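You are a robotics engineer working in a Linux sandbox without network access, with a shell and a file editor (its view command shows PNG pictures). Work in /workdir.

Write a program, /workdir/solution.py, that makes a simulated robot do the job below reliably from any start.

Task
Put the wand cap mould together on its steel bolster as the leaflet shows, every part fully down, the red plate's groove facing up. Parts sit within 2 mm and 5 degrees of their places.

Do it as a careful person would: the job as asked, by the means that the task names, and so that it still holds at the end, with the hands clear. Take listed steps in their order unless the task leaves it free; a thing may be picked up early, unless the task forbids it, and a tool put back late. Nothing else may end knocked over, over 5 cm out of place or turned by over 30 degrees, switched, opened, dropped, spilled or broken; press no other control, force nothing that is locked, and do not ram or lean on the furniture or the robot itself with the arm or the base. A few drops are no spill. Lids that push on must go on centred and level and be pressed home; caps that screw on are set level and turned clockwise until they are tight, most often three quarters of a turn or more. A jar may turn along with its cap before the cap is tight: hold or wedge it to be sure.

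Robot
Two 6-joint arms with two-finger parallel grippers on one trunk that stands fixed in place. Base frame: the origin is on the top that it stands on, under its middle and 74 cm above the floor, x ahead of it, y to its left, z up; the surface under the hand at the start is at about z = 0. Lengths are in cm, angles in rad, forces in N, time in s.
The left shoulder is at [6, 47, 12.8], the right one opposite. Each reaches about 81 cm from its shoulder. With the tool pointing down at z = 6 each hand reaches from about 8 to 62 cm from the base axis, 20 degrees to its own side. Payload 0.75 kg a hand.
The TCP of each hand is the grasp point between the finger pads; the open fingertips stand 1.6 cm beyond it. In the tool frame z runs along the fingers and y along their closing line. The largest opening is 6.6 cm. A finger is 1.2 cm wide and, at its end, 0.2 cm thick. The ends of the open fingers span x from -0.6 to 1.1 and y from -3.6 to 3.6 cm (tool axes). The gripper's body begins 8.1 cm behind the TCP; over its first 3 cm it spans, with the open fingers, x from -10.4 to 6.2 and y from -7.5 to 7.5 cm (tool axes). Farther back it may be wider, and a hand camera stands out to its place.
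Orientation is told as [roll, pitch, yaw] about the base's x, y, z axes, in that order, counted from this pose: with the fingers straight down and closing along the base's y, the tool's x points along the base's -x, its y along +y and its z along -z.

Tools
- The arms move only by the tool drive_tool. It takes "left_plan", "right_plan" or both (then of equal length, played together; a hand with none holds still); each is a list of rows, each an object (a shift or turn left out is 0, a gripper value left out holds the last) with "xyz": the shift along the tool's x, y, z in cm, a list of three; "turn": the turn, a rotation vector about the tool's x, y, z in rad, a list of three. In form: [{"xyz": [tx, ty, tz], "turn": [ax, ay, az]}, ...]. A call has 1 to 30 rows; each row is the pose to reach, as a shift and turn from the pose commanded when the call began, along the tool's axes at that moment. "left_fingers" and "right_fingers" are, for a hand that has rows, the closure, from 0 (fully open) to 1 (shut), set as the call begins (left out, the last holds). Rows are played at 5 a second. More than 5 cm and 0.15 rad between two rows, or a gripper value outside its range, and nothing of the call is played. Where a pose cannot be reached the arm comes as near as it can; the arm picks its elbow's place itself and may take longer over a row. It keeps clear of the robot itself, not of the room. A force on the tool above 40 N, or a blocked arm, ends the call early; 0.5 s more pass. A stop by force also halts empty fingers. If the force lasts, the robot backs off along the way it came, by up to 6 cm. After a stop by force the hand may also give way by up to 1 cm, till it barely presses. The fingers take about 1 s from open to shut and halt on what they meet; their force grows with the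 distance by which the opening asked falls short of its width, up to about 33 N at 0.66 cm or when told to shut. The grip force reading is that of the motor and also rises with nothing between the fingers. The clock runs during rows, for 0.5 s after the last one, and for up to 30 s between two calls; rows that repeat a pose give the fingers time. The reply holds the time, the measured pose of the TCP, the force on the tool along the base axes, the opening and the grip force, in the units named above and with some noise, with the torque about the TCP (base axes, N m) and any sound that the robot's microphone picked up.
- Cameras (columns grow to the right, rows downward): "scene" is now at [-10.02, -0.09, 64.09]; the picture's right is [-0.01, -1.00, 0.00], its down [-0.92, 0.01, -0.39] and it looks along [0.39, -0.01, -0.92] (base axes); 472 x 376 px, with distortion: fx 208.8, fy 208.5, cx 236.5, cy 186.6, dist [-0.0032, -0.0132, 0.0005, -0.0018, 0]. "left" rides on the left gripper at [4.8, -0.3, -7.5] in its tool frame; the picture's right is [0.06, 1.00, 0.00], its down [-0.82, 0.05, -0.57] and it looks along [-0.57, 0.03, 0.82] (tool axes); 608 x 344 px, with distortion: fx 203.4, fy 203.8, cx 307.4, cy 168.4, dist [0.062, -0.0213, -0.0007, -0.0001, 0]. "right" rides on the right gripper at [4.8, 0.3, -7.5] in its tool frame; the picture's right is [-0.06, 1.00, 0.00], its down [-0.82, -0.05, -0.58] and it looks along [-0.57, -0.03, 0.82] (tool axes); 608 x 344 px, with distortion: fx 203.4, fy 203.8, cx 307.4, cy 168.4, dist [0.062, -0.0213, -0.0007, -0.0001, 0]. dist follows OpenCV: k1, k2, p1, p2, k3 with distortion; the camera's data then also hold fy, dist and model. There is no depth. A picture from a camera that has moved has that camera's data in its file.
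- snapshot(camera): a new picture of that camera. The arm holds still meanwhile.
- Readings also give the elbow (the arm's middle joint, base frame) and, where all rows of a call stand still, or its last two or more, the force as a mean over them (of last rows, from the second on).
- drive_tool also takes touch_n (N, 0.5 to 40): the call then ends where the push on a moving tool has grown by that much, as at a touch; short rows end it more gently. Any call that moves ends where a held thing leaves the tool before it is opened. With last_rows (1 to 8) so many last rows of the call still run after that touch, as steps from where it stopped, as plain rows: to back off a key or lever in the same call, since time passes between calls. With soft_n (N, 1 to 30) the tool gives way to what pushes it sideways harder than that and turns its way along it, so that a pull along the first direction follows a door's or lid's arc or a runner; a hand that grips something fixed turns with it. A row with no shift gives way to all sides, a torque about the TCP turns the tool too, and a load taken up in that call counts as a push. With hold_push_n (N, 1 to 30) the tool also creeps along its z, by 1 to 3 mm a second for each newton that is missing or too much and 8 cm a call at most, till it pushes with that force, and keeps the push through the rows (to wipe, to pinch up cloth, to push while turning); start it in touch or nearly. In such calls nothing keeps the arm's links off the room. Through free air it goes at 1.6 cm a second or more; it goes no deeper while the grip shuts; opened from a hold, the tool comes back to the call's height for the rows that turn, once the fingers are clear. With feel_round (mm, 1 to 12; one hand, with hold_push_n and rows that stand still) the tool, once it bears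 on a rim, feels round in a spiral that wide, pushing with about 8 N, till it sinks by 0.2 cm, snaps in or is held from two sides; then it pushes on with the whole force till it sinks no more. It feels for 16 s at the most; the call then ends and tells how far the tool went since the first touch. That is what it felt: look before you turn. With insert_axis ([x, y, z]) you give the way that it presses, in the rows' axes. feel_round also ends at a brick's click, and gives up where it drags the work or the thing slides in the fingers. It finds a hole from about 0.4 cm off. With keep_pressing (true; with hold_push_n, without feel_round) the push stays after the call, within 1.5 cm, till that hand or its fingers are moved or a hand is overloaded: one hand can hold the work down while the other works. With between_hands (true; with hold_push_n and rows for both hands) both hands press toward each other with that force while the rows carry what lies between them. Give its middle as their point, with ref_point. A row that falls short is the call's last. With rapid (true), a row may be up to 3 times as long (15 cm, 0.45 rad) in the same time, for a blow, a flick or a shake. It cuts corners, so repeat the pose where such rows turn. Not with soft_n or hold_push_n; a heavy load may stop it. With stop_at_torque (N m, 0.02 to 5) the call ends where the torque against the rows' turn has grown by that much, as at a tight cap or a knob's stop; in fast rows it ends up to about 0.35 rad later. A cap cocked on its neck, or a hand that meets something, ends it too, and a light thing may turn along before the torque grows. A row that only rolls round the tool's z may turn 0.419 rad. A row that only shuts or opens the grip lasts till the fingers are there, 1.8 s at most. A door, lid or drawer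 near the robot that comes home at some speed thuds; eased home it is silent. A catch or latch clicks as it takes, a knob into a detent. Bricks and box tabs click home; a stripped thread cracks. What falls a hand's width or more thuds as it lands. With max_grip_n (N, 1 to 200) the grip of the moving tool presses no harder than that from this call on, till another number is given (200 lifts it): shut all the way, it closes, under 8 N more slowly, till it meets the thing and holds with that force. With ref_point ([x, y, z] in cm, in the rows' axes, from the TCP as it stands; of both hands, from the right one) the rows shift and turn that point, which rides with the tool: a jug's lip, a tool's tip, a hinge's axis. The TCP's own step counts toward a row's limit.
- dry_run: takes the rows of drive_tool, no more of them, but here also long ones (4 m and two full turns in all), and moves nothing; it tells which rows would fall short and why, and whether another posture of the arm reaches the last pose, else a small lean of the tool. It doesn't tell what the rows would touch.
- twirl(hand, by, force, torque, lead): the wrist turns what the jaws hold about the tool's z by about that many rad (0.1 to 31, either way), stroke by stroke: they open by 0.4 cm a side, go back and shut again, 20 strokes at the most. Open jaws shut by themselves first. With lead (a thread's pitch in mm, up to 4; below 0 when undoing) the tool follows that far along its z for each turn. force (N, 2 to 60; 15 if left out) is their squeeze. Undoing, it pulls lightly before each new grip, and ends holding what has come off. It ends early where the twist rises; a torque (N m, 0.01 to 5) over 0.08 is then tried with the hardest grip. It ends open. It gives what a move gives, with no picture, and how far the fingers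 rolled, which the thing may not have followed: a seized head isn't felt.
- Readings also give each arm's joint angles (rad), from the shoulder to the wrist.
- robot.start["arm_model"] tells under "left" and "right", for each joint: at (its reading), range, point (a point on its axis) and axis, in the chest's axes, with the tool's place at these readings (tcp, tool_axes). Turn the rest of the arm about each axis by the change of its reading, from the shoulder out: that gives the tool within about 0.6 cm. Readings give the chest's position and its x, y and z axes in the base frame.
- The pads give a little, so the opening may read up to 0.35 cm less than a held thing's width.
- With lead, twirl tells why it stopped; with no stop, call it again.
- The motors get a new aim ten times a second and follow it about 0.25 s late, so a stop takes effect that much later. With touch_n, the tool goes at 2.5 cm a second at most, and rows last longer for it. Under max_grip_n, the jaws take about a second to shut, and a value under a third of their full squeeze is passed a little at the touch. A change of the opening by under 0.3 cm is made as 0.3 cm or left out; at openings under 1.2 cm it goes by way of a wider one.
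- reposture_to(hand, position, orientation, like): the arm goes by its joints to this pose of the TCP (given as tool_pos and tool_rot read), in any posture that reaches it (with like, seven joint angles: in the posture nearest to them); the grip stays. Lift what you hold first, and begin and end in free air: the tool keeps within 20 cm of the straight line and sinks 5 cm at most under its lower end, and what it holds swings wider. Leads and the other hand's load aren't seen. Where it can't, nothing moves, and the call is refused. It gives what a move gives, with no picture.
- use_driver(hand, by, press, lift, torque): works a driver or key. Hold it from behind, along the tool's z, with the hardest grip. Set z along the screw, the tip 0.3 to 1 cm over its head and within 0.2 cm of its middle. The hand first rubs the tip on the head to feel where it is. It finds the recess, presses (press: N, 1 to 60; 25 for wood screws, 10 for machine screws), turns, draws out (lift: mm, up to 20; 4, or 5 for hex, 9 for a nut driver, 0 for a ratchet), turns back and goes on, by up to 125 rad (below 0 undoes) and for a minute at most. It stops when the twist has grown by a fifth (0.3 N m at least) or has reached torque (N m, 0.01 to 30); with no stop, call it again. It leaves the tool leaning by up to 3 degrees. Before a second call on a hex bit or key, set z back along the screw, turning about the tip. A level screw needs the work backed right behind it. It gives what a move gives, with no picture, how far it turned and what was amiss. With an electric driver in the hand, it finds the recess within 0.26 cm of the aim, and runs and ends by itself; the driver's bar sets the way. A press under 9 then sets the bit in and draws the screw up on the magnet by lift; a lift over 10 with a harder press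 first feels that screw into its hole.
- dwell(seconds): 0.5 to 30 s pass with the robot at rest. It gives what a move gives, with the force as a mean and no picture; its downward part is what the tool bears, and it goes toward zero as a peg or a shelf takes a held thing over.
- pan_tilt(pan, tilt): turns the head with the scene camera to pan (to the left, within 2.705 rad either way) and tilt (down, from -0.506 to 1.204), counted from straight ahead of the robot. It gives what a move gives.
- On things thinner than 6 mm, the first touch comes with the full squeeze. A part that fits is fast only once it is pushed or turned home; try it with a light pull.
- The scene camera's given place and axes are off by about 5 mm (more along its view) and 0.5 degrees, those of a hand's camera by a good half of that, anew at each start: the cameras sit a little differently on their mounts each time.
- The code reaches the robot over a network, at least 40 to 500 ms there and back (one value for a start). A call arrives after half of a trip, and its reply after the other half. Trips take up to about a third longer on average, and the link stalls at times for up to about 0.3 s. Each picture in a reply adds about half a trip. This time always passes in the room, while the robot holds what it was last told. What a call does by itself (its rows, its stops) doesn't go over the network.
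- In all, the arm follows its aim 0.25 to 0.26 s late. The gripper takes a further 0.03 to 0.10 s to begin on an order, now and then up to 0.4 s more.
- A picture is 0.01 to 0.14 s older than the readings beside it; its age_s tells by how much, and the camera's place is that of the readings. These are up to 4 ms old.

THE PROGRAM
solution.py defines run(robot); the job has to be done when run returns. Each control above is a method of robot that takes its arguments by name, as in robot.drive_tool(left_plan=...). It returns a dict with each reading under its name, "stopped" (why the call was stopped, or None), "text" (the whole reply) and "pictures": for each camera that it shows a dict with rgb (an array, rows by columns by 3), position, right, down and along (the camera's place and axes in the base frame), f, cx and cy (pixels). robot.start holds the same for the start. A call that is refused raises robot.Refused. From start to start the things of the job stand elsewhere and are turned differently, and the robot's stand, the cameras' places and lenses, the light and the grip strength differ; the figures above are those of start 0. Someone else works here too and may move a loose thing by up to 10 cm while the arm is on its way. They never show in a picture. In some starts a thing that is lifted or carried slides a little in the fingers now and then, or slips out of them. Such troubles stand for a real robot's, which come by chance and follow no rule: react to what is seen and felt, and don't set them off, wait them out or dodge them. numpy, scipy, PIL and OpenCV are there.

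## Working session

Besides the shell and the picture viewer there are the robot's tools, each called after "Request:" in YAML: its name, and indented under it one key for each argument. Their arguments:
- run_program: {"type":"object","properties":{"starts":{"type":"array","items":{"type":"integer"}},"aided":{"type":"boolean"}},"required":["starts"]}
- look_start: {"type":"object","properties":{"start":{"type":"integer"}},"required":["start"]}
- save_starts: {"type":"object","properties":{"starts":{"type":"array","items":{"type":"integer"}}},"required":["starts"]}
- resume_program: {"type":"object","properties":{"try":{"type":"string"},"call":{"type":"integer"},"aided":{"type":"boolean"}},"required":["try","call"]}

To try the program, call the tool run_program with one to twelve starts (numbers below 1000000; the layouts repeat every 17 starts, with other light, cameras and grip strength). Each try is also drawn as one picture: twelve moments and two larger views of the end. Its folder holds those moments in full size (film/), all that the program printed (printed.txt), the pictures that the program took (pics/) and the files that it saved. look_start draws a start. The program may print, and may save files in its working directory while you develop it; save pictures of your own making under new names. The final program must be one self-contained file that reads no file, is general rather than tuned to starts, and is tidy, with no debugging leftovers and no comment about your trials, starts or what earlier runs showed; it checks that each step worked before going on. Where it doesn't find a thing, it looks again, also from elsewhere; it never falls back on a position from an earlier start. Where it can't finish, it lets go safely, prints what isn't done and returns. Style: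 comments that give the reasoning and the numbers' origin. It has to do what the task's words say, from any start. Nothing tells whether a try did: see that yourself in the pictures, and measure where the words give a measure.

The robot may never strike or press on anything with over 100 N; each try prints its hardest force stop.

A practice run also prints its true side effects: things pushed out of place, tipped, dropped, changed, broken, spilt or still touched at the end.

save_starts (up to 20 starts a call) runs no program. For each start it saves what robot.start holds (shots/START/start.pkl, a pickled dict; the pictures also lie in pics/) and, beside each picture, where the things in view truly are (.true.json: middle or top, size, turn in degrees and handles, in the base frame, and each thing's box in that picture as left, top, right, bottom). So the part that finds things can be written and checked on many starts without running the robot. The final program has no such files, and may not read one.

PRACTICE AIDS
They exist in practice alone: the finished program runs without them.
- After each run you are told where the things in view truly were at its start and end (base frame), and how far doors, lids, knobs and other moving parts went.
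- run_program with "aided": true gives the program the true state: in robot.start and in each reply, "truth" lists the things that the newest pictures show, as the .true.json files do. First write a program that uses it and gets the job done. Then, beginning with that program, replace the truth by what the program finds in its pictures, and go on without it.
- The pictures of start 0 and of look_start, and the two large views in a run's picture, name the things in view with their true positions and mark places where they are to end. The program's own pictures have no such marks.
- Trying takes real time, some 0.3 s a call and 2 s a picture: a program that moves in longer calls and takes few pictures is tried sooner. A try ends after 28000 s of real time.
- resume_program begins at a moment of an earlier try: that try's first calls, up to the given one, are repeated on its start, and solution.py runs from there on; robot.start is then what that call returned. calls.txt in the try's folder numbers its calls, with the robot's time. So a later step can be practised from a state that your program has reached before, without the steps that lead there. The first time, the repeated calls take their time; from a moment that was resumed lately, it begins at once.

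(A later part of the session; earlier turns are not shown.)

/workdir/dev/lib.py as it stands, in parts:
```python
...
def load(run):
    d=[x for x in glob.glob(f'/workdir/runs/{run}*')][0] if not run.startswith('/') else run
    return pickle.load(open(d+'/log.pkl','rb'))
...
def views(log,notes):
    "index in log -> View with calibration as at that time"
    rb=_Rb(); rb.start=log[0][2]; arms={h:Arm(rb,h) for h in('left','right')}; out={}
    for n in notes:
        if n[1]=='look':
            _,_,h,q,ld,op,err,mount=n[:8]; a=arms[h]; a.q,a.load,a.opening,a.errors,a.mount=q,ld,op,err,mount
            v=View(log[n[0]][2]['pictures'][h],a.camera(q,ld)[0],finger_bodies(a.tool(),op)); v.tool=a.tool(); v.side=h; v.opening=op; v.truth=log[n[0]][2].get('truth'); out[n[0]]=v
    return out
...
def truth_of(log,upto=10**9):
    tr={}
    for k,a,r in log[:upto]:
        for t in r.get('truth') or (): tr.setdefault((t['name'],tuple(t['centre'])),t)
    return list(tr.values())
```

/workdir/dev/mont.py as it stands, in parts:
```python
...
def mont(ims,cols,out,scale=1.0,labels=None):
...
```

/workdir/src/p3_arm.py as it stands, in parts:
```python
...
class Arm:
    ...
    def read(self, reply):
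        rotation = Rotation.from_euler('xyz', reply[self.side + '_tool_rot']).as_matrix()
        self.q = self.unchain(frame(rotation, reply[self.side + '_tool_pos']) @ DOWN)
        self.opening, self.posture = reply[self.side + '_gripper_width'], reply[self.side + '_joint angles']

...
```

```bash
cd /workdir && cat src/p5_plan.py src/p6_find.py
```

```text
# ----------------------------------------------------------------------------------------------
# Planning: what stands in the way, how to get somewhere, where to look from, how to grip
# ----------------------------------------------------------------------------------------------

TABLE = (block((-60, 120), (-120, 120), (-5, 0)), np.eye(4))
# The trunk with its foot, and round each shoulder the room that the robot's guard keeps free.
ROBOT = [(drum([(6, 0), (6, 2), (3.5, 3), (3.5, 60)]), np.eye(4))] + [
    (drum([(10.5, 0), (10.5, 17)]), shift(6, y)) for y in (-47, 47)]
FOREARM_SKIN = np.vstack([circle(0, 0, -z, 3.2, 8)[:, :3] for z in np.arange(-3, 16, 2.0)])
PINCH = np.array([0.42, 0, 0.9])        # the middle of the pads' last 1.5 cm, where things are held
HOVER = 4.5                             # the open hand takes its last look this far above its grip


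def opening_for(shape):
    return min(OPEN, shape.width + 1.4)


def hand_hold(shape, around, lean, deeper=0.0):
    """The tool's pose in the frame of the shape that it grips."""
    return tool_at(0, 0, shape.hold, around, lean) @ shift(*-PINCH) @ shift(z=deeper)


class Planner:
    def __init__(self, robot):
        self.arms = [Arm(robot, 'right'), Arm(robot, 'left')]
        self.things = []
        self.screens = []       # bodies that stand in the way but are never fitted

    def bodies(self, *but):
        held = [arm.held for arm in self.arms]
        return [body for thing in self.things if thing not in but and thing not in held for body in thing.bodies()]

    def hand_points(self, arm, q, opening, grip=None, shape=None):
        frames = arm.foot() @ arm.chain(arm.true_angles(q, arm.load))
        skin = [PALM_SKIN, finger_skin(opening)] + ([] if grip is None else [moved(grip, shape.skin)])
        return np.vstack([moved(frames[-1], np.vstack(skin)), moved(frames[3], FOREARM_SKIN)])

    def room(self, arm, q, opening, *but):
        """The empty hand's clearance at these joint angles."""
        return clearance(self.hand_points(arm, q, opening), self.bodies(*but) + self.screens + ROBOT + [TABLE])

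    # Travelling

    def routes(self, arm, goal):
        """Joint paths to the goal that keep clear of things, the lowest and shortest first:
        straight up, across, and straight down."""
        bodies = self.bodies() + self.screens + [TABLE]

        def points(q):
            return self.hand_points(arm, q, arm.opening, arm.grip, arm.held and arm.held.shape)

        def raised(q, height):
            rise = max(0.0, height - points(q)[:, 2].min())
            above = arm.angles_for(shift(z=rise) @ arm.tool(q))
            return above if leeway(above) > 0 else q - (0, rise / 50, 0, 0, 0, 0)

        def leg(a, b):
            count = max(np.abs(b - a).max() / 0.09, length((arm.tool(a) - arm.tool(b))[:3, 3]) / 2.5)
            shares = (1 - np.cos(np.linspace(0, math.pi, int(1.3 * count) + 3)[1:])) / 2
            return [a + (b - a) * share for share in shares] if count > 0.05 else []

        def clear(path, room):
            return all(clearance(P, bodies) > room and clearance(P, ROBOT) > -0.5 for P in map(points, path[::2]))

        end = arm.angles_for(goal)
        leaving, arriving = (min(1.8, 0.7 * clearance(points(q), bodies) - 0.1) for q in (arm.q, end))
        if length((arm.tool() - goal)[:3, 3]) < 9 and np.abs(end - arm.q).max() < 0.7:
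            if clear(leg(arm.q, end), min(leaving, arriving)):
                yield leg(arm.q, end) + [end]
        # A loose part that has not been seen stands 4.5 cm high at most, so crossings stay above that.
        for height, inward in (6.5, 0), (10, 0), (10, 0.5), (14, 0), (14, 1), (20, 1):
            a, b = raised(arm.q, height), raised(end, height)
            middle = raised((a + b) / 2 + inward * np.array([0, -0.35, 0.5, 0, -0.15, 0]), height)
            across = leg(a, b) if length(middle - (a + b) / 2) < 0.02 else leg(a, middle) + leg(middle, b)
            if leeway(middle) > -0.01 and clear(across, 1.8) and clear(leg(arm.q, a), leaving) and clear(leg(b, end), arriving):
                yield leg(arm.q, a) + across + leg(b, end) + [end]

    def in_the_way(self, arm):
        return length((arm.tool() - self.rest(arm))[:3, 3]) > 6

    def travel(self, arm, goal):
        for other in self.arms:
            if other is not arm and self.in_the_way(other):
                self.drive(other, self.rest(other))
        self.drive(arm, goal)

    def drive(self, arm, goal):
        for path in itertools.islice(self.routes(arm, goal), 3):
            if arm.can_follow(path):
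                return arm.follow(path)
        raise Trouble(f'no clear way for the {arm.side} arm')

    @staticmethod
    def rest(arm):
        """Where an arm waits, out of the other's way and of the scene camera's view of the table."""
        return tool_at(24, -56 * arm.mirror, 22, -0.4 * arm.mirror)

    # Looking

    def vantages(self, arm, point, distance, slant, bearing=None):
        """Tool poses from which the camera sees the point, that far off and about that far from
        straight above; the handiest first.  bearing is the wanted way from the point to the camera."""
        options = []
        # The fingers cover the sides of the picture's lower half, and with a load its middle too.
        spots = [(0, -0.42), (-0.55, -0.5), (0.55, -0.5)] + [(0, 0.0)] * (arm.held is None)
        rays = unit(np.array([(x, y, 1) for x, y in spots])) @ arm.mount[:3, :3].T
        for yaw, lean, ray in itertools.product(np.arange(-180, 180, 20) * DEG, np.array([-30, -18, -5, 10, 25]) * DEG, rays):
            tool = tool_at(0, 0, 0, yaw, lean)
            way = tool[:3, :3] @ ray
            tool[:3, 3] = point - distance * way - tool[:3, :3] @ arm.mount[:3, 3]
            q = arm.angles_for(tool)
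            if leeway(q) > 0.03:
                cost = 6 * abs(math.acos(-way[2]) - slant) + 0.6 * np.abs(q - arm.q).max() + 2 * max(0, 0.9 - q[2])
                if bearing is not None:
                    cost += 1.5 * (1 + unit(way[:2]) @ bearing)
                options.append((cost, tool, q))
        for cost, tool, q in sorted(options, key=lambda option: option[0]):
            points = self.hand_points(arm, q, arm.opening, arm.grip, arm.held and arm.held.shape)
            if points[:, 2].min() > 5.5 and clearance(points, self.bodies() + self.screens + ROBOT) > 1.6:
                yield tool

    # Gripping

    def reach_cost(self, arm, thing, tool, opening, rise):
        """What speaks against bringing the hand straight down to this pose; None if it cannot be."""
        low, high = arm.angles_for(tool), arm.angles_for(shift(z=rise) @ tool)
        if min(leeway(low), leeway(high)) < 0.01 or abs(low[5] - high[5]) > 1:
            return None
        if self.room(arm, low, opening, thing) < 0.08:
            return None
        # The fingertips end just above what the thing rests on; what counts is the room beside them.
        room = min(self.room(arm, low + (high - low) * up / rise, opening, thing) for up in (0.8, 0.5 * rise, rise))
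        if room < 0.15:
            return None
        return (3 * max(0, 0.9 - room) + 2 * max(0, 1.15 - min(low[2], high[2]))
                + 2 * max(0, 0.2 - min(leeway(low), leeway(high))) + 0.05 * abs(low[5]))

    def picks(self, arm, thing, lean):
        """The cheapest way to grip the thing at this lean to its axis, as (cost, hand_hold)."""
        shape, found = thing.shape, []
        level = math.atan2(thing.pose[2, 1], thing.pose[2, 0])      # turned so, the fingers close level
        for around in level + np.arange(0, 360, 15) * DEG if shape.round else (0, math.pi):
            for deeper in (0, -0.2, -0.4):
                hold = hand_hold(shape, around, lean, deeper)
                tool = thing.pose @ hold
                if tool[2, 2] > -0.58 or abs(tool[2, 1]) > (0.4 if shape is RING else 0.13):
                    break
                cost = self.reach_cost(arm, thing, tool, opening_for(shape), HOVER)
                if cost is not None:
                    found.append((cost - 2 * deeper + 3 * abs(tool[2, 1]), hold))
                    break
                if leeway(arm.angles_for(tool)) < 0.01:
                    break
        return min(found, key=lambda option: option[0], default=None)

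    def puts(self, arm, thing, grip, goal, rise):
        """The cheapest of the goal's equal turns about its axis, as (cost, pose)."""
        shape, found = thing.shape, []
        turns = np.arange(0, 360, 15) * DEG if shape.round else (0, math.pi)
        for pose in (goal @ turn('z', angle) for angle in turns):
            tool = pose @ inverse(grip)
            if tool[2, 2] < -0.58 and abs(tool[2, 1]) < 0.2:
                # A part may be let go a little above its place, where the fingers would touch down first.
                lift = max(0.0, goal[2, 3] + shape.sunk + 0.2 - moved(tool, FINGER_TIP[:2])[:, 2].min())
                cost = self.reach_cost(arm, thing, shift(z=lift) @ tool, min(OPEN, shape.width + 0.9), max(rise - lift, 2))
                if cost is not None:
                    found.append((cost, pose))
        return min(found, key=lambda option: option[0], default=None)

    def transfer(self, thing, goal, rise):
        """The best (arm, hand_hold) that takes the thing from where it is to the goal, or None."""
        found = []
        upright = tilt_of(thing.pose) < 50 * DEG and tilt_of(goal) < 50 * DEG
        leans = (-12, -20, -27, -4, -35, 6, 16, 26, -44, 36, 45) if upright else range(-175, 180, 5)
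        for arm, lean in itertools.product(self.arms, np.array(leans) * DEG):
            # From 12 degrees the camera sees a held part from nearly above, and still sees its lower end.
            cost = 1.5 * abs(lean + 12 * DEG) * upright + 0.01 * length((thing.pose - arm.shoulder)[:2, 3])
            if found and cost > min(option[0] for option in found):
                continue
            pick = self.picks(arm, thing, lean)
            put = pick and self.puts(arm, thing, inverse(pick[1]), goal, rise)
            if put:
                found.append((cost + pick[0] + put[0], arm, pick[1]))
        return min(found, key=lambda option: option[0])[1:] if found else None

    def free_spots(self, thing):
        """Places on the mat with room all round, in easy reach and near the thing."""
        bodies, spots = self.bodies(thing) + self.screens + ROBOT, []
        for x, y in itertools.product(np.arange(13, 42, 2.0), np.arange(-48, 49, 2.0)):
            room = clearance(moved(shift(x, y), thing.shape.skin[::3]), bodies)
            if room > 2:
                spots.append((0.03 * length(thing.pose[:2, 3] - (x, y)) - room + 0.1 * max(0, 19 - x), x, y))
        chosen = []
        for cost, x, y in sorted(spots):
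            if all(math.hypot(x - u, y - v) > 5 for u, v in chosen):
                chosen.append((x, y))
        return chosen[:8]


# ----------------------------------------------------------------------------------------------
# Finding things
# ----------------------------------------------------------------------------------------------

MAT = np.array(list(itertools.product(np.arange(0, 57, 2.0), np.arange(-56, 57, 2.0), [1.8])))


class Finder(Planner):
    def __init__(self, robot):
        super().__init__(robot)
        self.robot = robot
        self.calibration = Calibration(self.arms)
        self.bolster = None

    def sight(self, arm):
        """Takes a picture, and calibrates the arm by all flat things in it."""
        view = arm.look()
        for thing in sorted(self.things, key=lambda t: t is not self.bolster):
            shape = thing.shape
            if shape.round or shape is BOARD or tilt_of(thing.pose) > 0.01:
                continue
            if len(view.edges(shape, thing.pose, self.bodies(thing))) < 0.4 * len(shape.outline):
                continue
            if length((view.pose - thing.pose)[:3, 3]) > 36:
                continue
            # The first sighting may be 45 px off, by 6 degrees and 1 cm of the readings.
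            count = self.calibration.count(arm)
            rough = count < 3 or thing not in self.calibration.marks
            variants = [lying_at(0, 0, z, a * DEG) for z in (-1, 0, 1) for a in (-4, 0, 4)] if rough else [np.eye(4)]
            found = search(view, shape, thing.pose, spread([2, 2, 2, 0.1, 0.1, 0.1]), self.bodies(thing),
                           45 if count < 2 else 22 if rough else 14, variants)
            note('fit', 'cal', shape.name, found.pose, found.support, step_of(inverse(thing.pose) @ found.pose))
            if found.support > 0.85 and found.count > 70:
                self.calibration.add(arm, view, thing, found)
                self.calibration.solve()
                view = arm.view_of(view.picture)
        return view

    def calibrate(self, arm):
        """Seven views of the bolster, in postures as different as the job will need."""
        for (x, y, z), yaw, lean in [((-3, -3, 16), 0, -10), ((0, 0, 14), -45, -25), ((0, 0, 13), -80, -25), ((0, -5, 12), -75, -18),
                                     ((-5, -4, 14), 30, 0), ((-3, -10, 14), 80, 0), ((-9, -8, 15), 0, 5)]:
            tool = tool_at(self.bolster.pose[0, 3] + x, self.bolster.pose[1, 3] + y * arm.mirror, z, yaw * arm.mirror * DEG, lean * DEG)
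            q = arm.angles_for(tool)
            if leeway(q) > 0.03 and self.room(arm, q, OPEN) > 3:
                self.travel(arm, tool)
                self.sight(arm)

    def sweep(self, worth, fading, least):
        """Yields views of the mat.  worth tells for each point of MAT how much a look at it is
        worth; it fades with each view that shows the point, so a second look comes from elsewhere."""
        stands, shown, bodies = [], [], self.bodies() + self.screens + ROBOT
        for arm, x, y, yaw in itertools.product(self.arms, (12, 21, 30, 39, 48), range(-54, 4, 8), (-90, -45, 0, 45, 90, 135)):
            tool = tool_at(x, y * arm.mirror, 17, yaw * arm.mirror * DEG, -22 * DEG)
            q = arm.angles_for(tool)
            if leeway(q) > 0.05 and q[2] > 0.8 and self.room(arm, q, OPEN) > 3:
                view = arm.preview(q)
                near = np.linalg.norm(MAT - view.pose[:3, 3], axis=1) < 33
                corners = MAT[near, None] + np.array([(-1, -1, 0), (1, -1, 4), (1, 1, 0), (-1, 1, 4)])
                near[near] = view.visible(corners.reshape(-1, 3), ()).reshape(-1, 4).all(1)
                near[near] = view.visible(MAT[near], bodies) if near.any() else False
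                stands.append((arm, tool))
                shown.append(near)
        shown = np.array(shown, float)
        while True:
            gains = shown @ worth
            if gains.max() < least:
                return
            ways = np.array([length((arm.tool() - tool)[:3, 3]) + 10 * length((arm.tool() - tool)[:3, 0]) for arm, tool in stands])
            busy = np.array([any(self.in_the_way(other) for other in self.arms if other is not arm) for arm, tool in stands])
            best = np.argmax(gains / (40 + ways + 120 * busy) * (gains >= least))
            arm, tool = stands[best]
            self.travel(arm, tool)
            worth = worth * np.where(shown[best], fading, 1)
            shown[best] = 0
            yield self.sight(arm)

    def relocate(self, arm, thing):
        """Finds the thing again from close by."""
        view = arm.look()
        flat = tilt_of(thing.pose) < 0.01
        tilt = 0.006 if flat else 0.1
        found = search(view, thing.shape, thing.pose, spread([0.6, 0.6, 0.15 if flat else 0.4, tilt, tilt, 0.05], shift(z=thing.shape.hold)), self.bodies(thing), 14)
        note('fit', 'pre', thing.shape.name, found.pose, found.support, step_of(inverse(thing.pose) @ found.pose))
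        if found.support < 0.35:
            raise Trouble(f'the {thing.shape.name} is not where it was')
        thing.pose = found.pose

    def see_grip(self, arm, view):
        """Measures how the held thing sits in the fingers."""
        thing = arm.held
        if arm.opening < thing.shape.width - 0.45:
            raise Trouble(f'the {thing.shape.name} has slipped out')
        pinch = inverse(arm.grip) @ shift(*PINCH)
        expected = arm.tool() @ arm.grip
        found = search(view, thing.shape, expected, spread([0.15, 0.06, 0.15, 0.01, 0.03, 0.01], pinch), (), 5)
        note('fit', 'grip', thing.shape.name, found.pose, found.support, step_of(inverse(expected @ pinch) @ found.pose @ pinch))
        arm.grip = inverse(arm.tool()) @ found.pose
        view.fingers += [(solid, found.pose) for solid in thing.shape.solids]

    def see_mould(self, arm, view):
        """The bolster's pose as this very picture has it, whatever error the calibration has left."""
        thing = self.bolster
        found = search(view, BOLSTER, thing.pose, spread([0.15, 0.15, 0.25, 0.005, 0.005, 0.006]), self.bodies(thing), 6)
        note('fit', 'mould', 'bolster', found.pose, found.support, step_of(inverse(thing.pose) @ found.pose), found.count)
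        return found.pose
```

```bash
cd /workdir && cat src/p7_job.py; for f in aid lib build show mock an14 x7; do echo "#### $f"; cat dev/$f.py; done
```

```text
# ----------------------------------------------------------------------------------------------
# The job
# ----------------------------------------------------------------------------------------------

class Seat:
    """Where a part belongs on the bolster, and the heights of the rims that it must pass."""

    def __init__(self, shape, x, z, gates):
        self.shape, self.x, self.z, self.gates, self.thing = shape, x, z, gates, None


def leaflet():
    """The steps in the leaflet's order.  The bolster's holes go down to 0.8, so the pillars
    end at 7.8 and the pins at 5.3; the plates' tops follow from their thicknesses."""
    return ([Seat(PILLAR, x, 0.8, [2.4]) for x in POSTS] + [Seat(PIN, x, 0.8, [2.4]) for x in CORES]
            + [Seat(GOLD, 0, 2.4, [7.8, 5.3]), Seat(SILVER, 0, 3.4, [7.8, 5.3])]
            + [Seat(BUSH, x, 3.4, [7.8, 5.6]) for x in POSTS]
            + [Seat(RED, 0, 5.6, [7.8]), Seat(BLUE, 0, 6.6, [7.8]), Seat(SPRUE, 0, 6.8, [8.0]), Seat(RING, 0, 8.0, [9.6])])


class Job(Finder):
    def __init__(self, robot):
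        super().__init__(robot)
        self.seats = leaflet()

    def place_of(self, seat, bolster=None):
        return (self.bolster.pose if bolster is None else bolster) @ shift(seat.x, 0, seat.z)

    # Picking up

    def pick(self, thing, goal, rise):
        """Grips the thing so that it can be put at the goal, and lifts it."""
        shape = thing.shape
        for _ in range(4):
            plan = self.transfer(thing, goal, rise)
            if plan is None:
                raise Trouble(f'no grip takes the {shape.name} to its place')
            arm, hold = plan
            planned = thing.pose
            note('plan', shape.name, arm.side, planned, hold)
            if arm.opening < OPEN - 0.3:
                arm.set_fingers(OPEN)
            self.travel(arm, shift(z=HOVER) @ planned @ hold)
            self.relocate(arm, thing)
            if length(step_of(inverse(planned) @ thing.pose) * (1, 1, 1, 8, 8, 8 * (not shape.round))) < 0.7:
                break
        arm.set_fingers(opening_for(shape))
        self.reach_down(arm, thing.pose @ hold)
        before = thing.pose
        self.relocate(arm, thing)
        if length((thing.pose - before)[:2, 3]) > 0.15:
            arm.move(shift(z=0.8) @ arm.tool(), 0.4)
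            self.reach_down(arm, thing.pose @ hold)
        arm.set_fingers(0)
        note('shut', shape.name, arm.opening)
        if abs(arm.opening + 0.12 - shape.width) > 0.3:
            arm.set_fingers(opening_for(shape))
            raise Trouble(f'the fingers did not close on the {shape.name}')
        self.calibration.forget(thing)
        arm.held, arm.grip, arm.load = thing, inverse(arm.tool()) @ thing.pose, shape.mass
        arm.move(shift(z=3.5) @ arm.tool(), 0.5, free=False)
        self.see_grip(arm, arm.look())
        return arm

    def reach_down(self, arm, tool):
        """Brings the open hand down to its grip, in ever shorter steps that keep it in line."""
        if arm.tool()[2, 3] - tool[2, 3] > 2.8:
            arm.move(shift(z=2.2) @ tool)
        for _ in range(10):
            miss = (arm.tool() - tool)[:3, 3]
            if miss[2] < 0.1 and length(miss[:2]) < 0.08:
                break
            arm.step_down(shift(z=max(0, miss[2] - np.clip(0.5 * miss[2], 0.25, 0.7))) @ tool)
        note('reached', miss)

    # Putting down

    def lower(self, arm, goal, gates, end):
        """Lowers the held thing along the goal's axis till it is at most end above the goal, or
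        does not get on.  Before each gate it waits till it is in line.  Returns the height left."""
        waits, wanted, bias = 0, None, np.zeros(2)
        for _ in range(45):
            miss = (arm.tool() @ arm.grip - goal)[:3, 3]
            height, astray = miss[2], length(miss[:2])
            behind = 0 if wanted is None else height - wanted
            note('lower', miss, behind)
            # The arm presses with about 4 N for each cm that it is behind, once the load is off it.
            if height < end or behind > 0.9 + 2.5 * arm.load:
                break
            gap = min([height - gate for gate in gates if height > gate - 0.4], default=height - end + 0.5)
            step = np.clip(0.5 * (gap - 0.2), 0.3, 0.9)
            if 0.05 < gap < 0.55 and astray > 0.08 and waits < 4:
                step, waits = 0.04, waits + 1
            free = height - step > max(gates) - 0.1
            if not free:
                bias = np.clip(bias - 0.4 * miss[:2], -0.25, 0.25)
            wanted = height - step if free or wanted is None else min(height, wanted) - step
            arm.step_down(shift(*bias, wanted) @ goal @ inverse(arm.grip), free)
        return height

    def let_go(self, arm, pose):
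        """Opens the fingers and lifts them off the thing, which is then taken to be at pose."""
        thing, tool = arm.held, arm.tool()
        arm.held, arm.grip, arm.load, thing.pose = None, None, 0.0, pose
        arm.follow([arm.q + (0, 0.001, 0, 0, 0, 0)], free=False)        # takes the push off
        arm.set_fingers(min(OPEN, thing.shape.width + 0.9))
        arm.look()
        self.lift_clear(arm, tool)

    def lift_clear(self, arm, tool):
        """Lifts the empty hand straight up from the given pose, above all that stands near it."""
        tips = moved(tool, PINCH)
        tops = [moved(pose, solid.corners) for solid, pose in self.bodies()]
        top = max([P[:, 2].max() for P in tops if length(P.mean(0)[:2] - tips[:2]) < 4], default=0)
        arm.move(shift(z=max(3.0, top + 2.5 - tips[2])) @ tool, 0.6)
        arm.set_fingers(OPEN)

    def insert(self, arm, seat):
        """Brings the held part over its seat and lowers it in."""
        thing, shape = arm.held, seat.shape
        gates = [gate - seat.z for gate in seat.gates]
        rise = gates[0] + 1.8
        for offset in [(0, 0), (0, 0), (0.13, 0), (-0.13, 0), (0, 0.13), (0, -0.13)]:
            put = self.puts(arm, thing, arm.grip, self.place_of(seat), rise)
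            if put is None:
                raise Trouble(f'the {shape.name} cannot be put in as it is held')
            spin = inverse(self.place_of(seat)) @ put[1]
            over = shift(z=rise) @ put[1] @ inverse(arm.grip)
            # A plate hides the whole mould from the camera unless it is held to one side.
            aside = np.zeros(3) if shape.round else self.bolster.pose[:3, 1] * -6 * np.sign(self.bolster.pose[0, 1])
            self.travel(arm, shift(*aside) @ shift(z=0.7 * (not shape.round)) @ over)
            view = arm.look()
            self.see_grip(arm, view)
            goal = shift(*offset) @ self.place_of(seat, self.see_mould(arm, view)) @ spin
            if not shape.round:
                self.travel(arm, shift(z=rise) @ goal @ inverse(arm.grip))
                self.see_grip(arm, arm.look())
            tips = moved(goal @ inverse(arm.grip), FINGER_TIP[:2])[:, 2].min()
            end = max(0.1, goal[2, 3] + shape.sunk + 0.3 - tips)
            height = self.lower(arm, goal, gates, end)
            note('lowered', shape.name, height, end, gates)
            if height < max(gates[-1] - 0.55, end + 0.2):
                return self.let_go(arm, goal)
            arm.look()
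            arm.move(shift(z=rise) @ goal @ inverse(arm.grip), 0.5, free=False)
        raise Trouble(f'the {shape.name} does not go in')

    def set_down(self, arm, goal):
        thing = arm.held
        put = self.puts(arm, thing, arm.grip, goal, HOVER)
        if put is None:
            raise Trouble(f'the {thing.shape.name} cannot be set down as it is held')
        self.travel(arm, shift(z=HOVER) @ put[1] @ inverse(arm.grip))
        self.see_grip(arm, arm.look())
        self.lower(arm, put[1], [0.0], -0.3)
        self.let_go(arm, put[1])

    def stand_up(self, thing):
        """Moves a part that cannot go straight to its seat to a better place, upright if it can."""
        for x, y in self.free_spots(thing):
            goal = shift(x, y)
            if self.transfer(thing, goal, HOVER):
                return self.set_down(self.pick(thing, goal, HOVER), goal)
        raise Trouble(f'the {thing.shape.name} cannot be stood up')

    def mount(self, seat):
        shape = seat.shape
        taken = [other.thing for other in self.seats]
        thing = min((t for t in self.things if t.shape is shape and t not in taken),
                    key=lambda t: length((t.pose - self.bolster.pose)[:2, 3]))
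        rise = seat.gates[0] - seat.z + 1.8
        if tilt_of(thing.pose) > 50 * DEG or not self.transfer(thing, self.place_of(seat), rise):
            self.stand_up(thing)
        arm = self.pick(thing, self.place_of(seat), rise)
        self.insert(arm, seat)
        seat.thing = thing
        self.inspect(arm, seat)

    def inspect(self, arm, seat):
        thing = seat.thing
        top = moved(self.place_of(seat), (0, 0, seat.shape.height))
        self.travel(arm, next(self.vantages(arm, top, 14 if seat.shape.round else 17, 35 * DEG)))
        view = arm.look()
        goal = self.place_of(seat, self.see_mould(arm, view))
        fits = [fit([view], seat.shape, goal, spread([0.04, 0.04, 1, 0.03, 0.03, 0.01]), self.bodies(thing), start=goal @ shift(z=z))
                for z in (0, 0.4, 0.8, 1.3)]
        found = max(fits, key=lambda f: f.support)
        note('fit', 'seat', seat.shape.name, found.pose, found.support, step_of(inverse(goal) @ found.pose))
        thing.pose = self.place_of(seat)

    def run(self):
        self.survey()
        for seat in self.seats:
            self.mount(seat)


def run(robot):
    Job(robot).run()
#### aid
SHAPES={'mould bolster':BOLSTER,'gold stripper plate':GOLD,'silver cavity plate':SILVER,'red runner plate':RED,'blue top plate':BLUE,'core pin':PIN,'guide pillar':PILLAR,'guide bush':BUSH,'sprue bush':SPRUE,'locating ring':RING,'plate board':BOARD,'core rack':RACK}
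def true_poses(t):
    sh=SHAPES[t['name']]; c=np.array(t['centre']); tl=t['tilt']*DEG
    if t['tilt']==0: return [lying_at(c[0],c[1],t['foot_top_z'][0],t['yaw']*DEG)]
    if not sh.round: return [lying_at(*c,t['yaw']*DEG)@turn('y',s*tl)@shift(z=-sh.height/2) for s in(-1,1)]
    return [lying_at(*c,a*DEG)@turn('y',tl)@shift(z=-sh.height/2) for a in range(0,360,10)]
def aided_survey(self):
    for arm in self.arms: arm.anchor(); self.drive(arm,self.rest(arm))
    r=self.robot.snapshot(camera='scene'); note('scene'); seen={}
    def merge(tr):
        for t in tr or (): seen.setdefault((t['name'],tuple(t['centre'])),dict(t))
    merge(r['truth']); merge(self.robot.start['truth'])
    def build():
        for k,t in seen.items():
            if t['name'] in SHAPES and 'thing' not in t:
                t['thing']=Thing(SHAPES[t['name']],true_poses(t)[0]); self.things.append(t['thing'])
    self.screens=[(block((-21,21),(-1,1),(0,26)),lying_at(42,2,0,-88*DEG))][:0]
    build(); self.bolster=[t for t in self.things if t.shape is BOLSTER][0]; B0=self.bolster.pose
    lf=[t for t in seen.values() if t['name']=='mould leaflet'] or [{'centre':[48,0],'yaw':-90}]
    self.screens=[(Solid([(x,y,z) for x in(-21,21) for y,z in((-9.6,0),(9.6,0),(9.6,26.5),(2,26.5))]),lying_at(*lf[0]['centre'][:2],0,lf[0]['yaw']*DEG))]
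    for arm in self.arms[::-1]: self.calibrate(arm)
    note('sweep')
    for v in self.sweep(np.ones(len(MAT)),0.0,8): pass
    for k,a,r in _rec.log: merge(r.get('truth'))
    build(); D=self.bolster.pose@inverse(B0); note('gauge',D)
    for k,t in seen.items():
        if t['name']=='mould leaflet': self.screens=[(Solid([(x,y,z) for x in(-21,21) for y,z in((-9.6,0),(9.6,0),(9.6,26.5),(2,26.5))]),lying_at(*t['centre'][:2],0,t['yaw']*DEG))]
        if 'thing' in t and t['thing'] not in self.calibration.marks: t['thing'].pose=D@t['thing'].pose
    for k,t in seen.items():
        if 'thing' in t and t['tilt']:
            th=t['thing']; p=D[:3,:3]@t['centre']+D[:3,3]; arm=self.arms[int(p[1]>3)]
            self.travel(arm,next(self.vantages(arm,p,16 if th.shape.round else 22,25*DEG))); v=arm.look()
            f=max((fit([v],th.shape,D@P,spread([.2,.2,.15,.05,.05,.05]),[]) for P in true_poses(t)),key=lambda f:f.support); th.pose=f.pose; note('fit','tilted',th.shape.name,f.pose,f.support)
Job.survey=aided_survey
#### lib
import glob,pickle,sys,os,time
sys.path.insert(0,'/workdir/dev')
for _f in sorted(glob.glob('/workdir/src/p*.py')): exec(compile(open(_f).read(),_f,'exec'))
from mont import mont
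np.set_printoptions(linewidth=200,suppress=True,precision=3)
def note(*a): pass
def canvas(v,k=2): return cv2.resize(v.rgb,None,fx=k,fy=k,interpolation=cv2.INTER_CUBIC)
def dots(im,v,P,col=(255,0,0),k=2,r=0):
    for x,y in (v.pixels(P)+0.5)*k-0.5:
        if 0<=x<im.shape[1]-1 and 0<=y<im.shape[0]-1:
            if r: cv2.circle(im,(int(round(x)),int(round(y))),r,col,-1)
            else: im[int(round(y)),int(round(x))]=col
    return im
def crop(im,c,w,h=None):
    h=h or w; x,y=int(c[0]),int(c[1]); p=np.pad(im,((h,h),(w,w),(0,0))); x=np.clip(x,0,im.shape[1]); y=np.clip(y,0,im.shape[0])
    return p[y+h-h//2:y+h+h//2,x+w-w//2:x+w+w//2].copy()
def toolof(r,h): return frame(Rotation.from_euler('xyz',r[h+'_tool_rot']).as_matrix()@np.diag([-1,1,-1]),r[h+'_tool_pos'])
def load(run):
    d=[x for x in glob.glob(f'/workdir/runs/{run}*')][0] if not run.startswith('/') else run
    return pickle.load(open(d+'/log.pkl','rb'))
class _Rb: pass
def views(log,notes):
    "index in log -> View with calibration as at that time"
    rb=_Rb(); rb.start=log[0][2]; arms={h:Arm(rb,h) for h in('left','right')}; out={}
    for n in notes:
        if n[1]=='look':
            _,_,h,q,ld,op,err,mount=n[:8]; a=arms[h]; a.q,a.load,a.opening,a.errors,a.mount=q,ld,op,err,mount
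            v=View(log[n[0]][2]['pictures'][h],a.camera(q,ld)[0],finger_bodies(a.tool(),op)); v.tool=a.tool(); v.side=h; v.opening=op; v.truth=log[n[0]][2].get('truth'); out[n[0]]=v
    return out
SH={s.name:s for s in(BOLSTER,GOLD,SILVER,RED,BLUE,RACK,BOARD,PIN,PILLAR,BUSH,SPRUE,RING)}
def scene_of(log,notes):
    i=[n[0] for n in notes if n[1]=='scene'][0]; p=log[i][2]['pictures']['scene']; return View(p,camera_pose(p))
def truth_of(log,upto=10**9):
    tr={}
    for k,a,r in log[:upto]:
        for t in r.get('truth') or (): tr.setdefault((t['name'],tuple(t['centre'])),t)
    return list(tr.values())
#### build
import sys,glob,re
mode=sys.argv[1]
parts=[open(f).read() for f in sorted(glob.glob('/workdir/src/p*.py'))]
s=''.join(parts)
if mode=='final':
    s=re.sub(r'^ *note\(.*\)\n','',s,flags=re.M)
else:
    for f in sys.argv[2:]: s+='\n\n'+open('/workdir/dev/'+f+'.py').read()
    s+=open('/workdir/dev/rec.py').read()
open('/workdir/solution.py','w').write(s.rstrip()+'\n'); compile(s,'solution.py','exec'); print(s.count('\n'),'lines')
#### show
# python dev/show.py RUN [from to] : prints notes ; python dev/show.py RUN pics i j k : overlays
exec(open('/workdir/dev/lib.py').read())
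log,notes=load(sys.argv[1]); args=sys.argv[2:]
def fmt(x):
    if isinstance(x,np.ndarray):
        if x.shape==(4,4): return '@'+str(x[:3,3].round(2))+'t%.0f'%(tilt_of(x)/DEG)
        if x.shape==(6,): return str(np.r_[x[:3],x[3:]/DEG].round(2))
        return str(x.round(2))
    if isinstance(x,(float,np.floating)): return '%.2f'%x
    return str(x)
if args and args[0] in('pics','full'):
    V=views(log,notes); ims=[]; lab=[]
    for i in map(int,args[1:]):
        i=max(k for k in V if k<=i); v=V[i]; k=2 if args[0]=='full' else 3; im=canvas(v,k); c=None
        for n in notes:
            if n[1]=='fit' and i<=n[0]<min([j for j in V if j>i],default=1e9):
                sh=SH[n[3]]; e=v.edges(sh,n[4],[]); dots(im,v,moved(n[4],e[:,:3]),(255,0,0),k,1 if k==3 else 0)
                if c is None or n[2]!='mould': c=v.pixels(moved(n[4],(0,0,sh.height/2)))*k
        ims.append(im if args[0]=='full' else crop(im,c if c is not None else (912,560),520,420)); lab.append(str(i))
    mont(ims,1 if args[0]=='full' and len(ims)<2 else 2 if args[0]=='full' else 3,'a',1 if args[0]!='full' or len(ims)<2 else 0.66,lab)
else:
    a,b=(int(args[0]),int(args[1])) if len(args)>1 else (0,1e9)
    skip=set(('look','follow')+tuple(x[1:] for x in args[2:] if x[0]=='-'))
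    for n in notes:
        if a<=n[0]<=b and n[1] not in skip and not(n[1]=='fit' and n[2] in skip): print(' '.join(fmt(x) for x in n))
    for i,(k,ar,r) in enumerate(log):
        if a<=i<=b and (r.get('stopped') or 'refused' in r or any('short' in x or 'out of reach' in x for x in r)): print(i,k,{x:r[x] for x in r if x in('stopped','refused') or 'short' in x or 'reach' in x})
#### mock
# kinematic mock without pictures: checks the logic and the planner on all layouts
exec(open('/workdir/dev/lib.py').read())
import json,traceback
exec(open('/workdir/dev/aid.py').read().split('def aided_survey')[0])
class Mock:
    class Refused(Exception): pass
    def __init__(s,k):
        s.start=pickle.load(open(f'/workdir/shots/{k}/start.pkl','rb')); s.state=dict(s.start); s.t=0; s.n=0; s.pics=0; s.cmd={}; s.truth={}
        for f in glob.glob(f'/workdir/shots/{k}/pics/*.true.json'):
            for t in json.load(open(f))['things']: s.truth[(t['name'],tuple(t['centre']))]=t
    def dry_run(s,**a): return {}
    def drive_tool(s,**a):
        h='left' if 'left_plan' in a else 'right'; arm=s.arms[h]; rows=a[h+'_plan']; assert 1<=len(rows)<=30
        T0=s.cmd.setdefault(h,arm.chain(arm.aim)[-1]); last=T0
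        for r in rows:
            T=T0@motion(np.r_[r['xyz'],r['turn']]); d=step_of(inverse(last)@T); assert length(d[:3])<5 and length(d[3:])<0.15,d; last=T
        s.cmd[h]=T; aim=arm.unchain(T); q=aim.copy()
        for _ in range(4): q=aim-arm.lag(q,arm.heading)
        R=arm.chain(q)[-1]; s.state[h+'_tool_pos']=R[:3,3]; s.state[h+'_tool_rot']=Rotation.from_matrix((R@DOWN)[:3,:3]).as_euler('xyz')
        if h+'_fingers' in a:
            w=(1-a[h+'_fingers'])*OPEN
            s.state[h+'_gripper_width']=w if w>0 else s.width-0.11
        s.t+=0.2*len(rows)+0.9; s.n+=1
        return dict(s.state)
class MJob(Job):
    def sight(s,arm): s.robot.pics+=1
    def relocate(s,arm,thing,*a,**k): s.robot.width=thing.shape.width; s.robot.pics+=1
    def see_grip(s,arm,view): pass
    def see_mould(s,arm,view): return s.bolster.pose
    def inspect(s,arm,seat):
        top = moved(s.place_of(seat), (0, 0, seat.shape.height))
        s.travel(arm, next(s.vantages(arm, top, 14 if seat.shape.round else 17, 35 * DEG))); seat.thing.pose=s.place_of(seat)
    def survey(s):
        for arm in s.arms: s.drive(arm,s.rest(arm))
        for t in s.robot.truth.values():
            if t['name'] in SHAPES: P=true_poses(t); s.things.append(Thing(SHAPES[t['name']],P[np.random.randint(len(P))]))
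            if t['name']=='mould leaflet': s.screens=[(Solid([(x,y,z) for x in(-21,21) for y,z in((-9.6,0),(9.6,0),(9.6,26.5),(2,26.5))]),lying_at(*t['centre'][:2],0,t['yaw']*DEG))]
        s.bolster=[t for t in s.things if t.shape is BOLSTER][0]
        for arm in s.arms[::-1]: s.calibrate(arm)
Arm.look=lambda s:setattr(s.robot,'pics',s.robot.pics+1)
Arm.find_mount=lambda s,p:None
plans=[]
def note(*a):
    if a[0]=='plan':
        T=a[3]@a[4]; plans.append(f"{a[1].split()[0][:3]}{a[1].split()[1][:2]}:{a[2][0]}{math.degrees(math.asin(-T[2,0]))*-1:.0f}")
for k in map(int,sys.argv[1:]):
    np.random.seed(k); t0=time.process_time(); r=Mock(k); j=MJob(r); r.arms={a.side:a for a in j.arms}; plans.clear()
    try: j.run(); res='ok'
    except Trouble as e: res='TROUBLE '+str(e)
    except Exception: res=traceback.format_exc()[-700:]
    print(k,res,'t=%.0f calls=%d pics=%d cpu=%.0f'%(r.t,r.n,r.pics,time.process_time()-t0),' '.join(plans),flush=True)
#### an14
exec(open('/workdir/dev/lib.py').read())
exec(open('/workdir/dev/aid.py').read().split('def aided_survey')[0])
ims=[];lab=[]
LEAN=turn('x',59*DEG)@shift(y=14.85)
for run in sys.argv[1:]:
    log,notes=load(run); v=scene_of(log,notes); tr=truth_of(log); im=canvas(v,2); taken=np.zeros(v.rgb.shape[:2],bool); out=[]; t0=time.process_time()
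    for sh in(LEAFLET,RACK,BOLSTER,RED,GOLD,BLUE,SILVER,BOARD):
        like=v.likeness(sh.tone); like[taken]=0.5*(sh is BOARD)
        att=shift(z=0.8)@LEAN if sh is LEAFLET else shift(z=0.8 if sh.mass else -0.5 if sh is BOARD else 0)
        sc,P=scan(v,sh,like,att,np.arange(-120,-59,2)*DEG if sh is LEAFLET else np.arange(-180,180 if sh is RACK else 0,3)*DEG)
        f=fit([v],sh,P,spread([1,1,0.01,0.001,0.001,0.05]),[],(2,1.5,1.5)); P=f.pose
        taken|=v.silhouette([(sh.solids[0],P)]); dots(im,v,moved(P,sh.outline[:,:3]))
        t=[t for t in tr if SHAPES.get(t['name'],LEAFLET if 'leaflet' in t['name'] else None) is sh][0]
        c=(P@inverse(att)@shift(y=9.6))[:2,3] if sh is LEAFLET else P[:2,3]
        out.append('%s %.2f/%.2f (%.1f %.1f %.0f)'%(sh.name[:4],sc,f.support,*(c-t['centre'][:2]),(yaw_of(P)/DEG-t['yaw']+90)%180-90))
    print(run[4:],' '.join(out),'%.1fs'%(time.process_time()-t0)); ims.append(im[:560,60:-60]); lab.append(run)
mont(ims[:4],2,'a',1,lab)
#### x7
def x7(self):
    self.survey()
    print('views',sum(n[1]=='look' for n in _notes))
Job.run=x7
```

```bash
cd /workdir && cat dev/rec.py dev/mont.py; ls runs | tail -30; cat > dev/an15.py <<'E'
exec(open('/workdir/dev/lib.py').read())
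log,notes=load(sys.argv[1]); V=views(log,notes); s=[n[0] for n in notes if n[1]=='sweep'][0]
ks=[k for k in V if k>s]; print(len(V),ks)
a,b=int(sys.argv[2]),int(sys.argv[3])
mont([V[k].rgb for k in ks[a:b]],3,'a',1,[str(k) for k in ks[a:b]])
for t in truth_of(log): print(t['name'],t['centre'],t['tilt'])
E
OMP_NUM_THREADS=1 python dev/an15.py 016_start28 0 12
```

```text
# ---- development harness (not part of the final program) ----
import pickle as _pk, time as _tm, traceback as _tb
class _Rec:
    def __init__(s, r):
        s._r = r; s.start = r.start; s.Refused = r.Refused; s.log = [('start', None, r.start)]
    def __getattr__(s, k):
        f = getattr(s._r, k)
        def g(**a):
            try:
                out = f(**a)
            except s.Refused as e:
                s.log.append((k, a, {'refused': str(e)})); raise
            s.log.append((k, a, out)); return out
        return g
_notes = []
_rec = None
def note(*a):
    _notes.append((len(_rec.log) - 1 if _rec else -1,) + a)
_run = run
def run(robot):
    global _rec
    _rec = _Rec(robot); t = _tm.time()
    try:
        _run(_rec)
    except Exception:
        print(_tb.format_exc()[-900:])
    finally:
        _pk.dump((_rec.log, _notes), open('log.pkl', 'wb')); print('real %.0f s, cpu %.0f s' % (_tm.time() - t, _tm.process_time()))
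import cv2,numpy as np
def mont(ims,cols,out,scale=1.0,labels=None):
    ims=[np.ascontiguousarray(cv2.resize(i,None,fx=scale,fy=scale,interpolation=cv2.INTER_CUBIC if scale>1 else cv2.INTER_AREA)) for i in ims]
    H=max(i.shape[0] for i in ims); W=max(i.shape[1] for i in ims)
    rows=(len(ims)+cols-1)//cols; M=np.zeros((rows*H,cols*W,3),np.uint8)
    for k,i in enumerate(ims):
        if labels: cv2.putText(i,str(labels[k]),(3,14),0,0.5,(255,255,0),1)
        M[k//cols*H:k//cols*H+i.shape[0],k%cols*W:k%cols*W+i.shape[1]]=i
    cv2.imwrite('/workdir/view/'+out+'.png',M[:,:,::-1])
002_start1
003_start0
004_start0
005_start1
005_start14
005_start7
006_start0
007_start0
008_start0
009_start0
009_start3
010_start0
010_start3
011_start0
012_start0
012_start1
013_start0
013_start1
014_start0
015_start1
015_start10
016_start22
016_start24
016_start26
016_start28
016_start29
016_start30
33 [57, 60, 64, 67, 70, 73, 78, 81, 84, 87, 90, 94, 101, 105, 108, 112, 116, 122, 126, 132, 135]
mould bolster [29.4, -7.9, 1.2] 0
gold stripper plate [34.8, 26.0, 2.1] 0
silver cavity plate [34.8, 9.0, 2.7] 0
red runner plate [34.8, 34.5, 2.1] 0
blue top plate [34.8, 17.5, 2.3] 0
core pin [31.0, -53.9, 2.3] 0
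core pin [45.7, -33.6, 0.9] 95
core pin [16.6, -33.0, 2.3] 0
core pin [20.9, -41.0, 2.3] 0
guide pillar [36.6, -23.1, 4.1] 0
guide bush [36.6, -33.5, 1.7] 0
guide pillar [36.6, -28.3, 4.1] 0
guide bush [14.3, -11.4, 1.1] 0
sprue bush [22.2, -32.9, 1.4] 0
locating ring [40.7, -44.4, 1.7] 34
core rack [33.6, -34.0, 0.7] 0
mould leaflet [58.6, -5.1, 13.3] 0
black hose plug [47.1, -55.7, 0.7] 90
plate board [34.8, 21.7, 0.8] 0
blue hose plug [47.1, 40.2, 0.7] 90Traceback (most recent call last):
  File "/workdir/dev/an15.py", line 6, in <module>
    for t in truth_of(log): print(t['name'],t['centre'],t['tilt'])
                                                        ~^^^^^^^^
KeyError: 'tilt'
```

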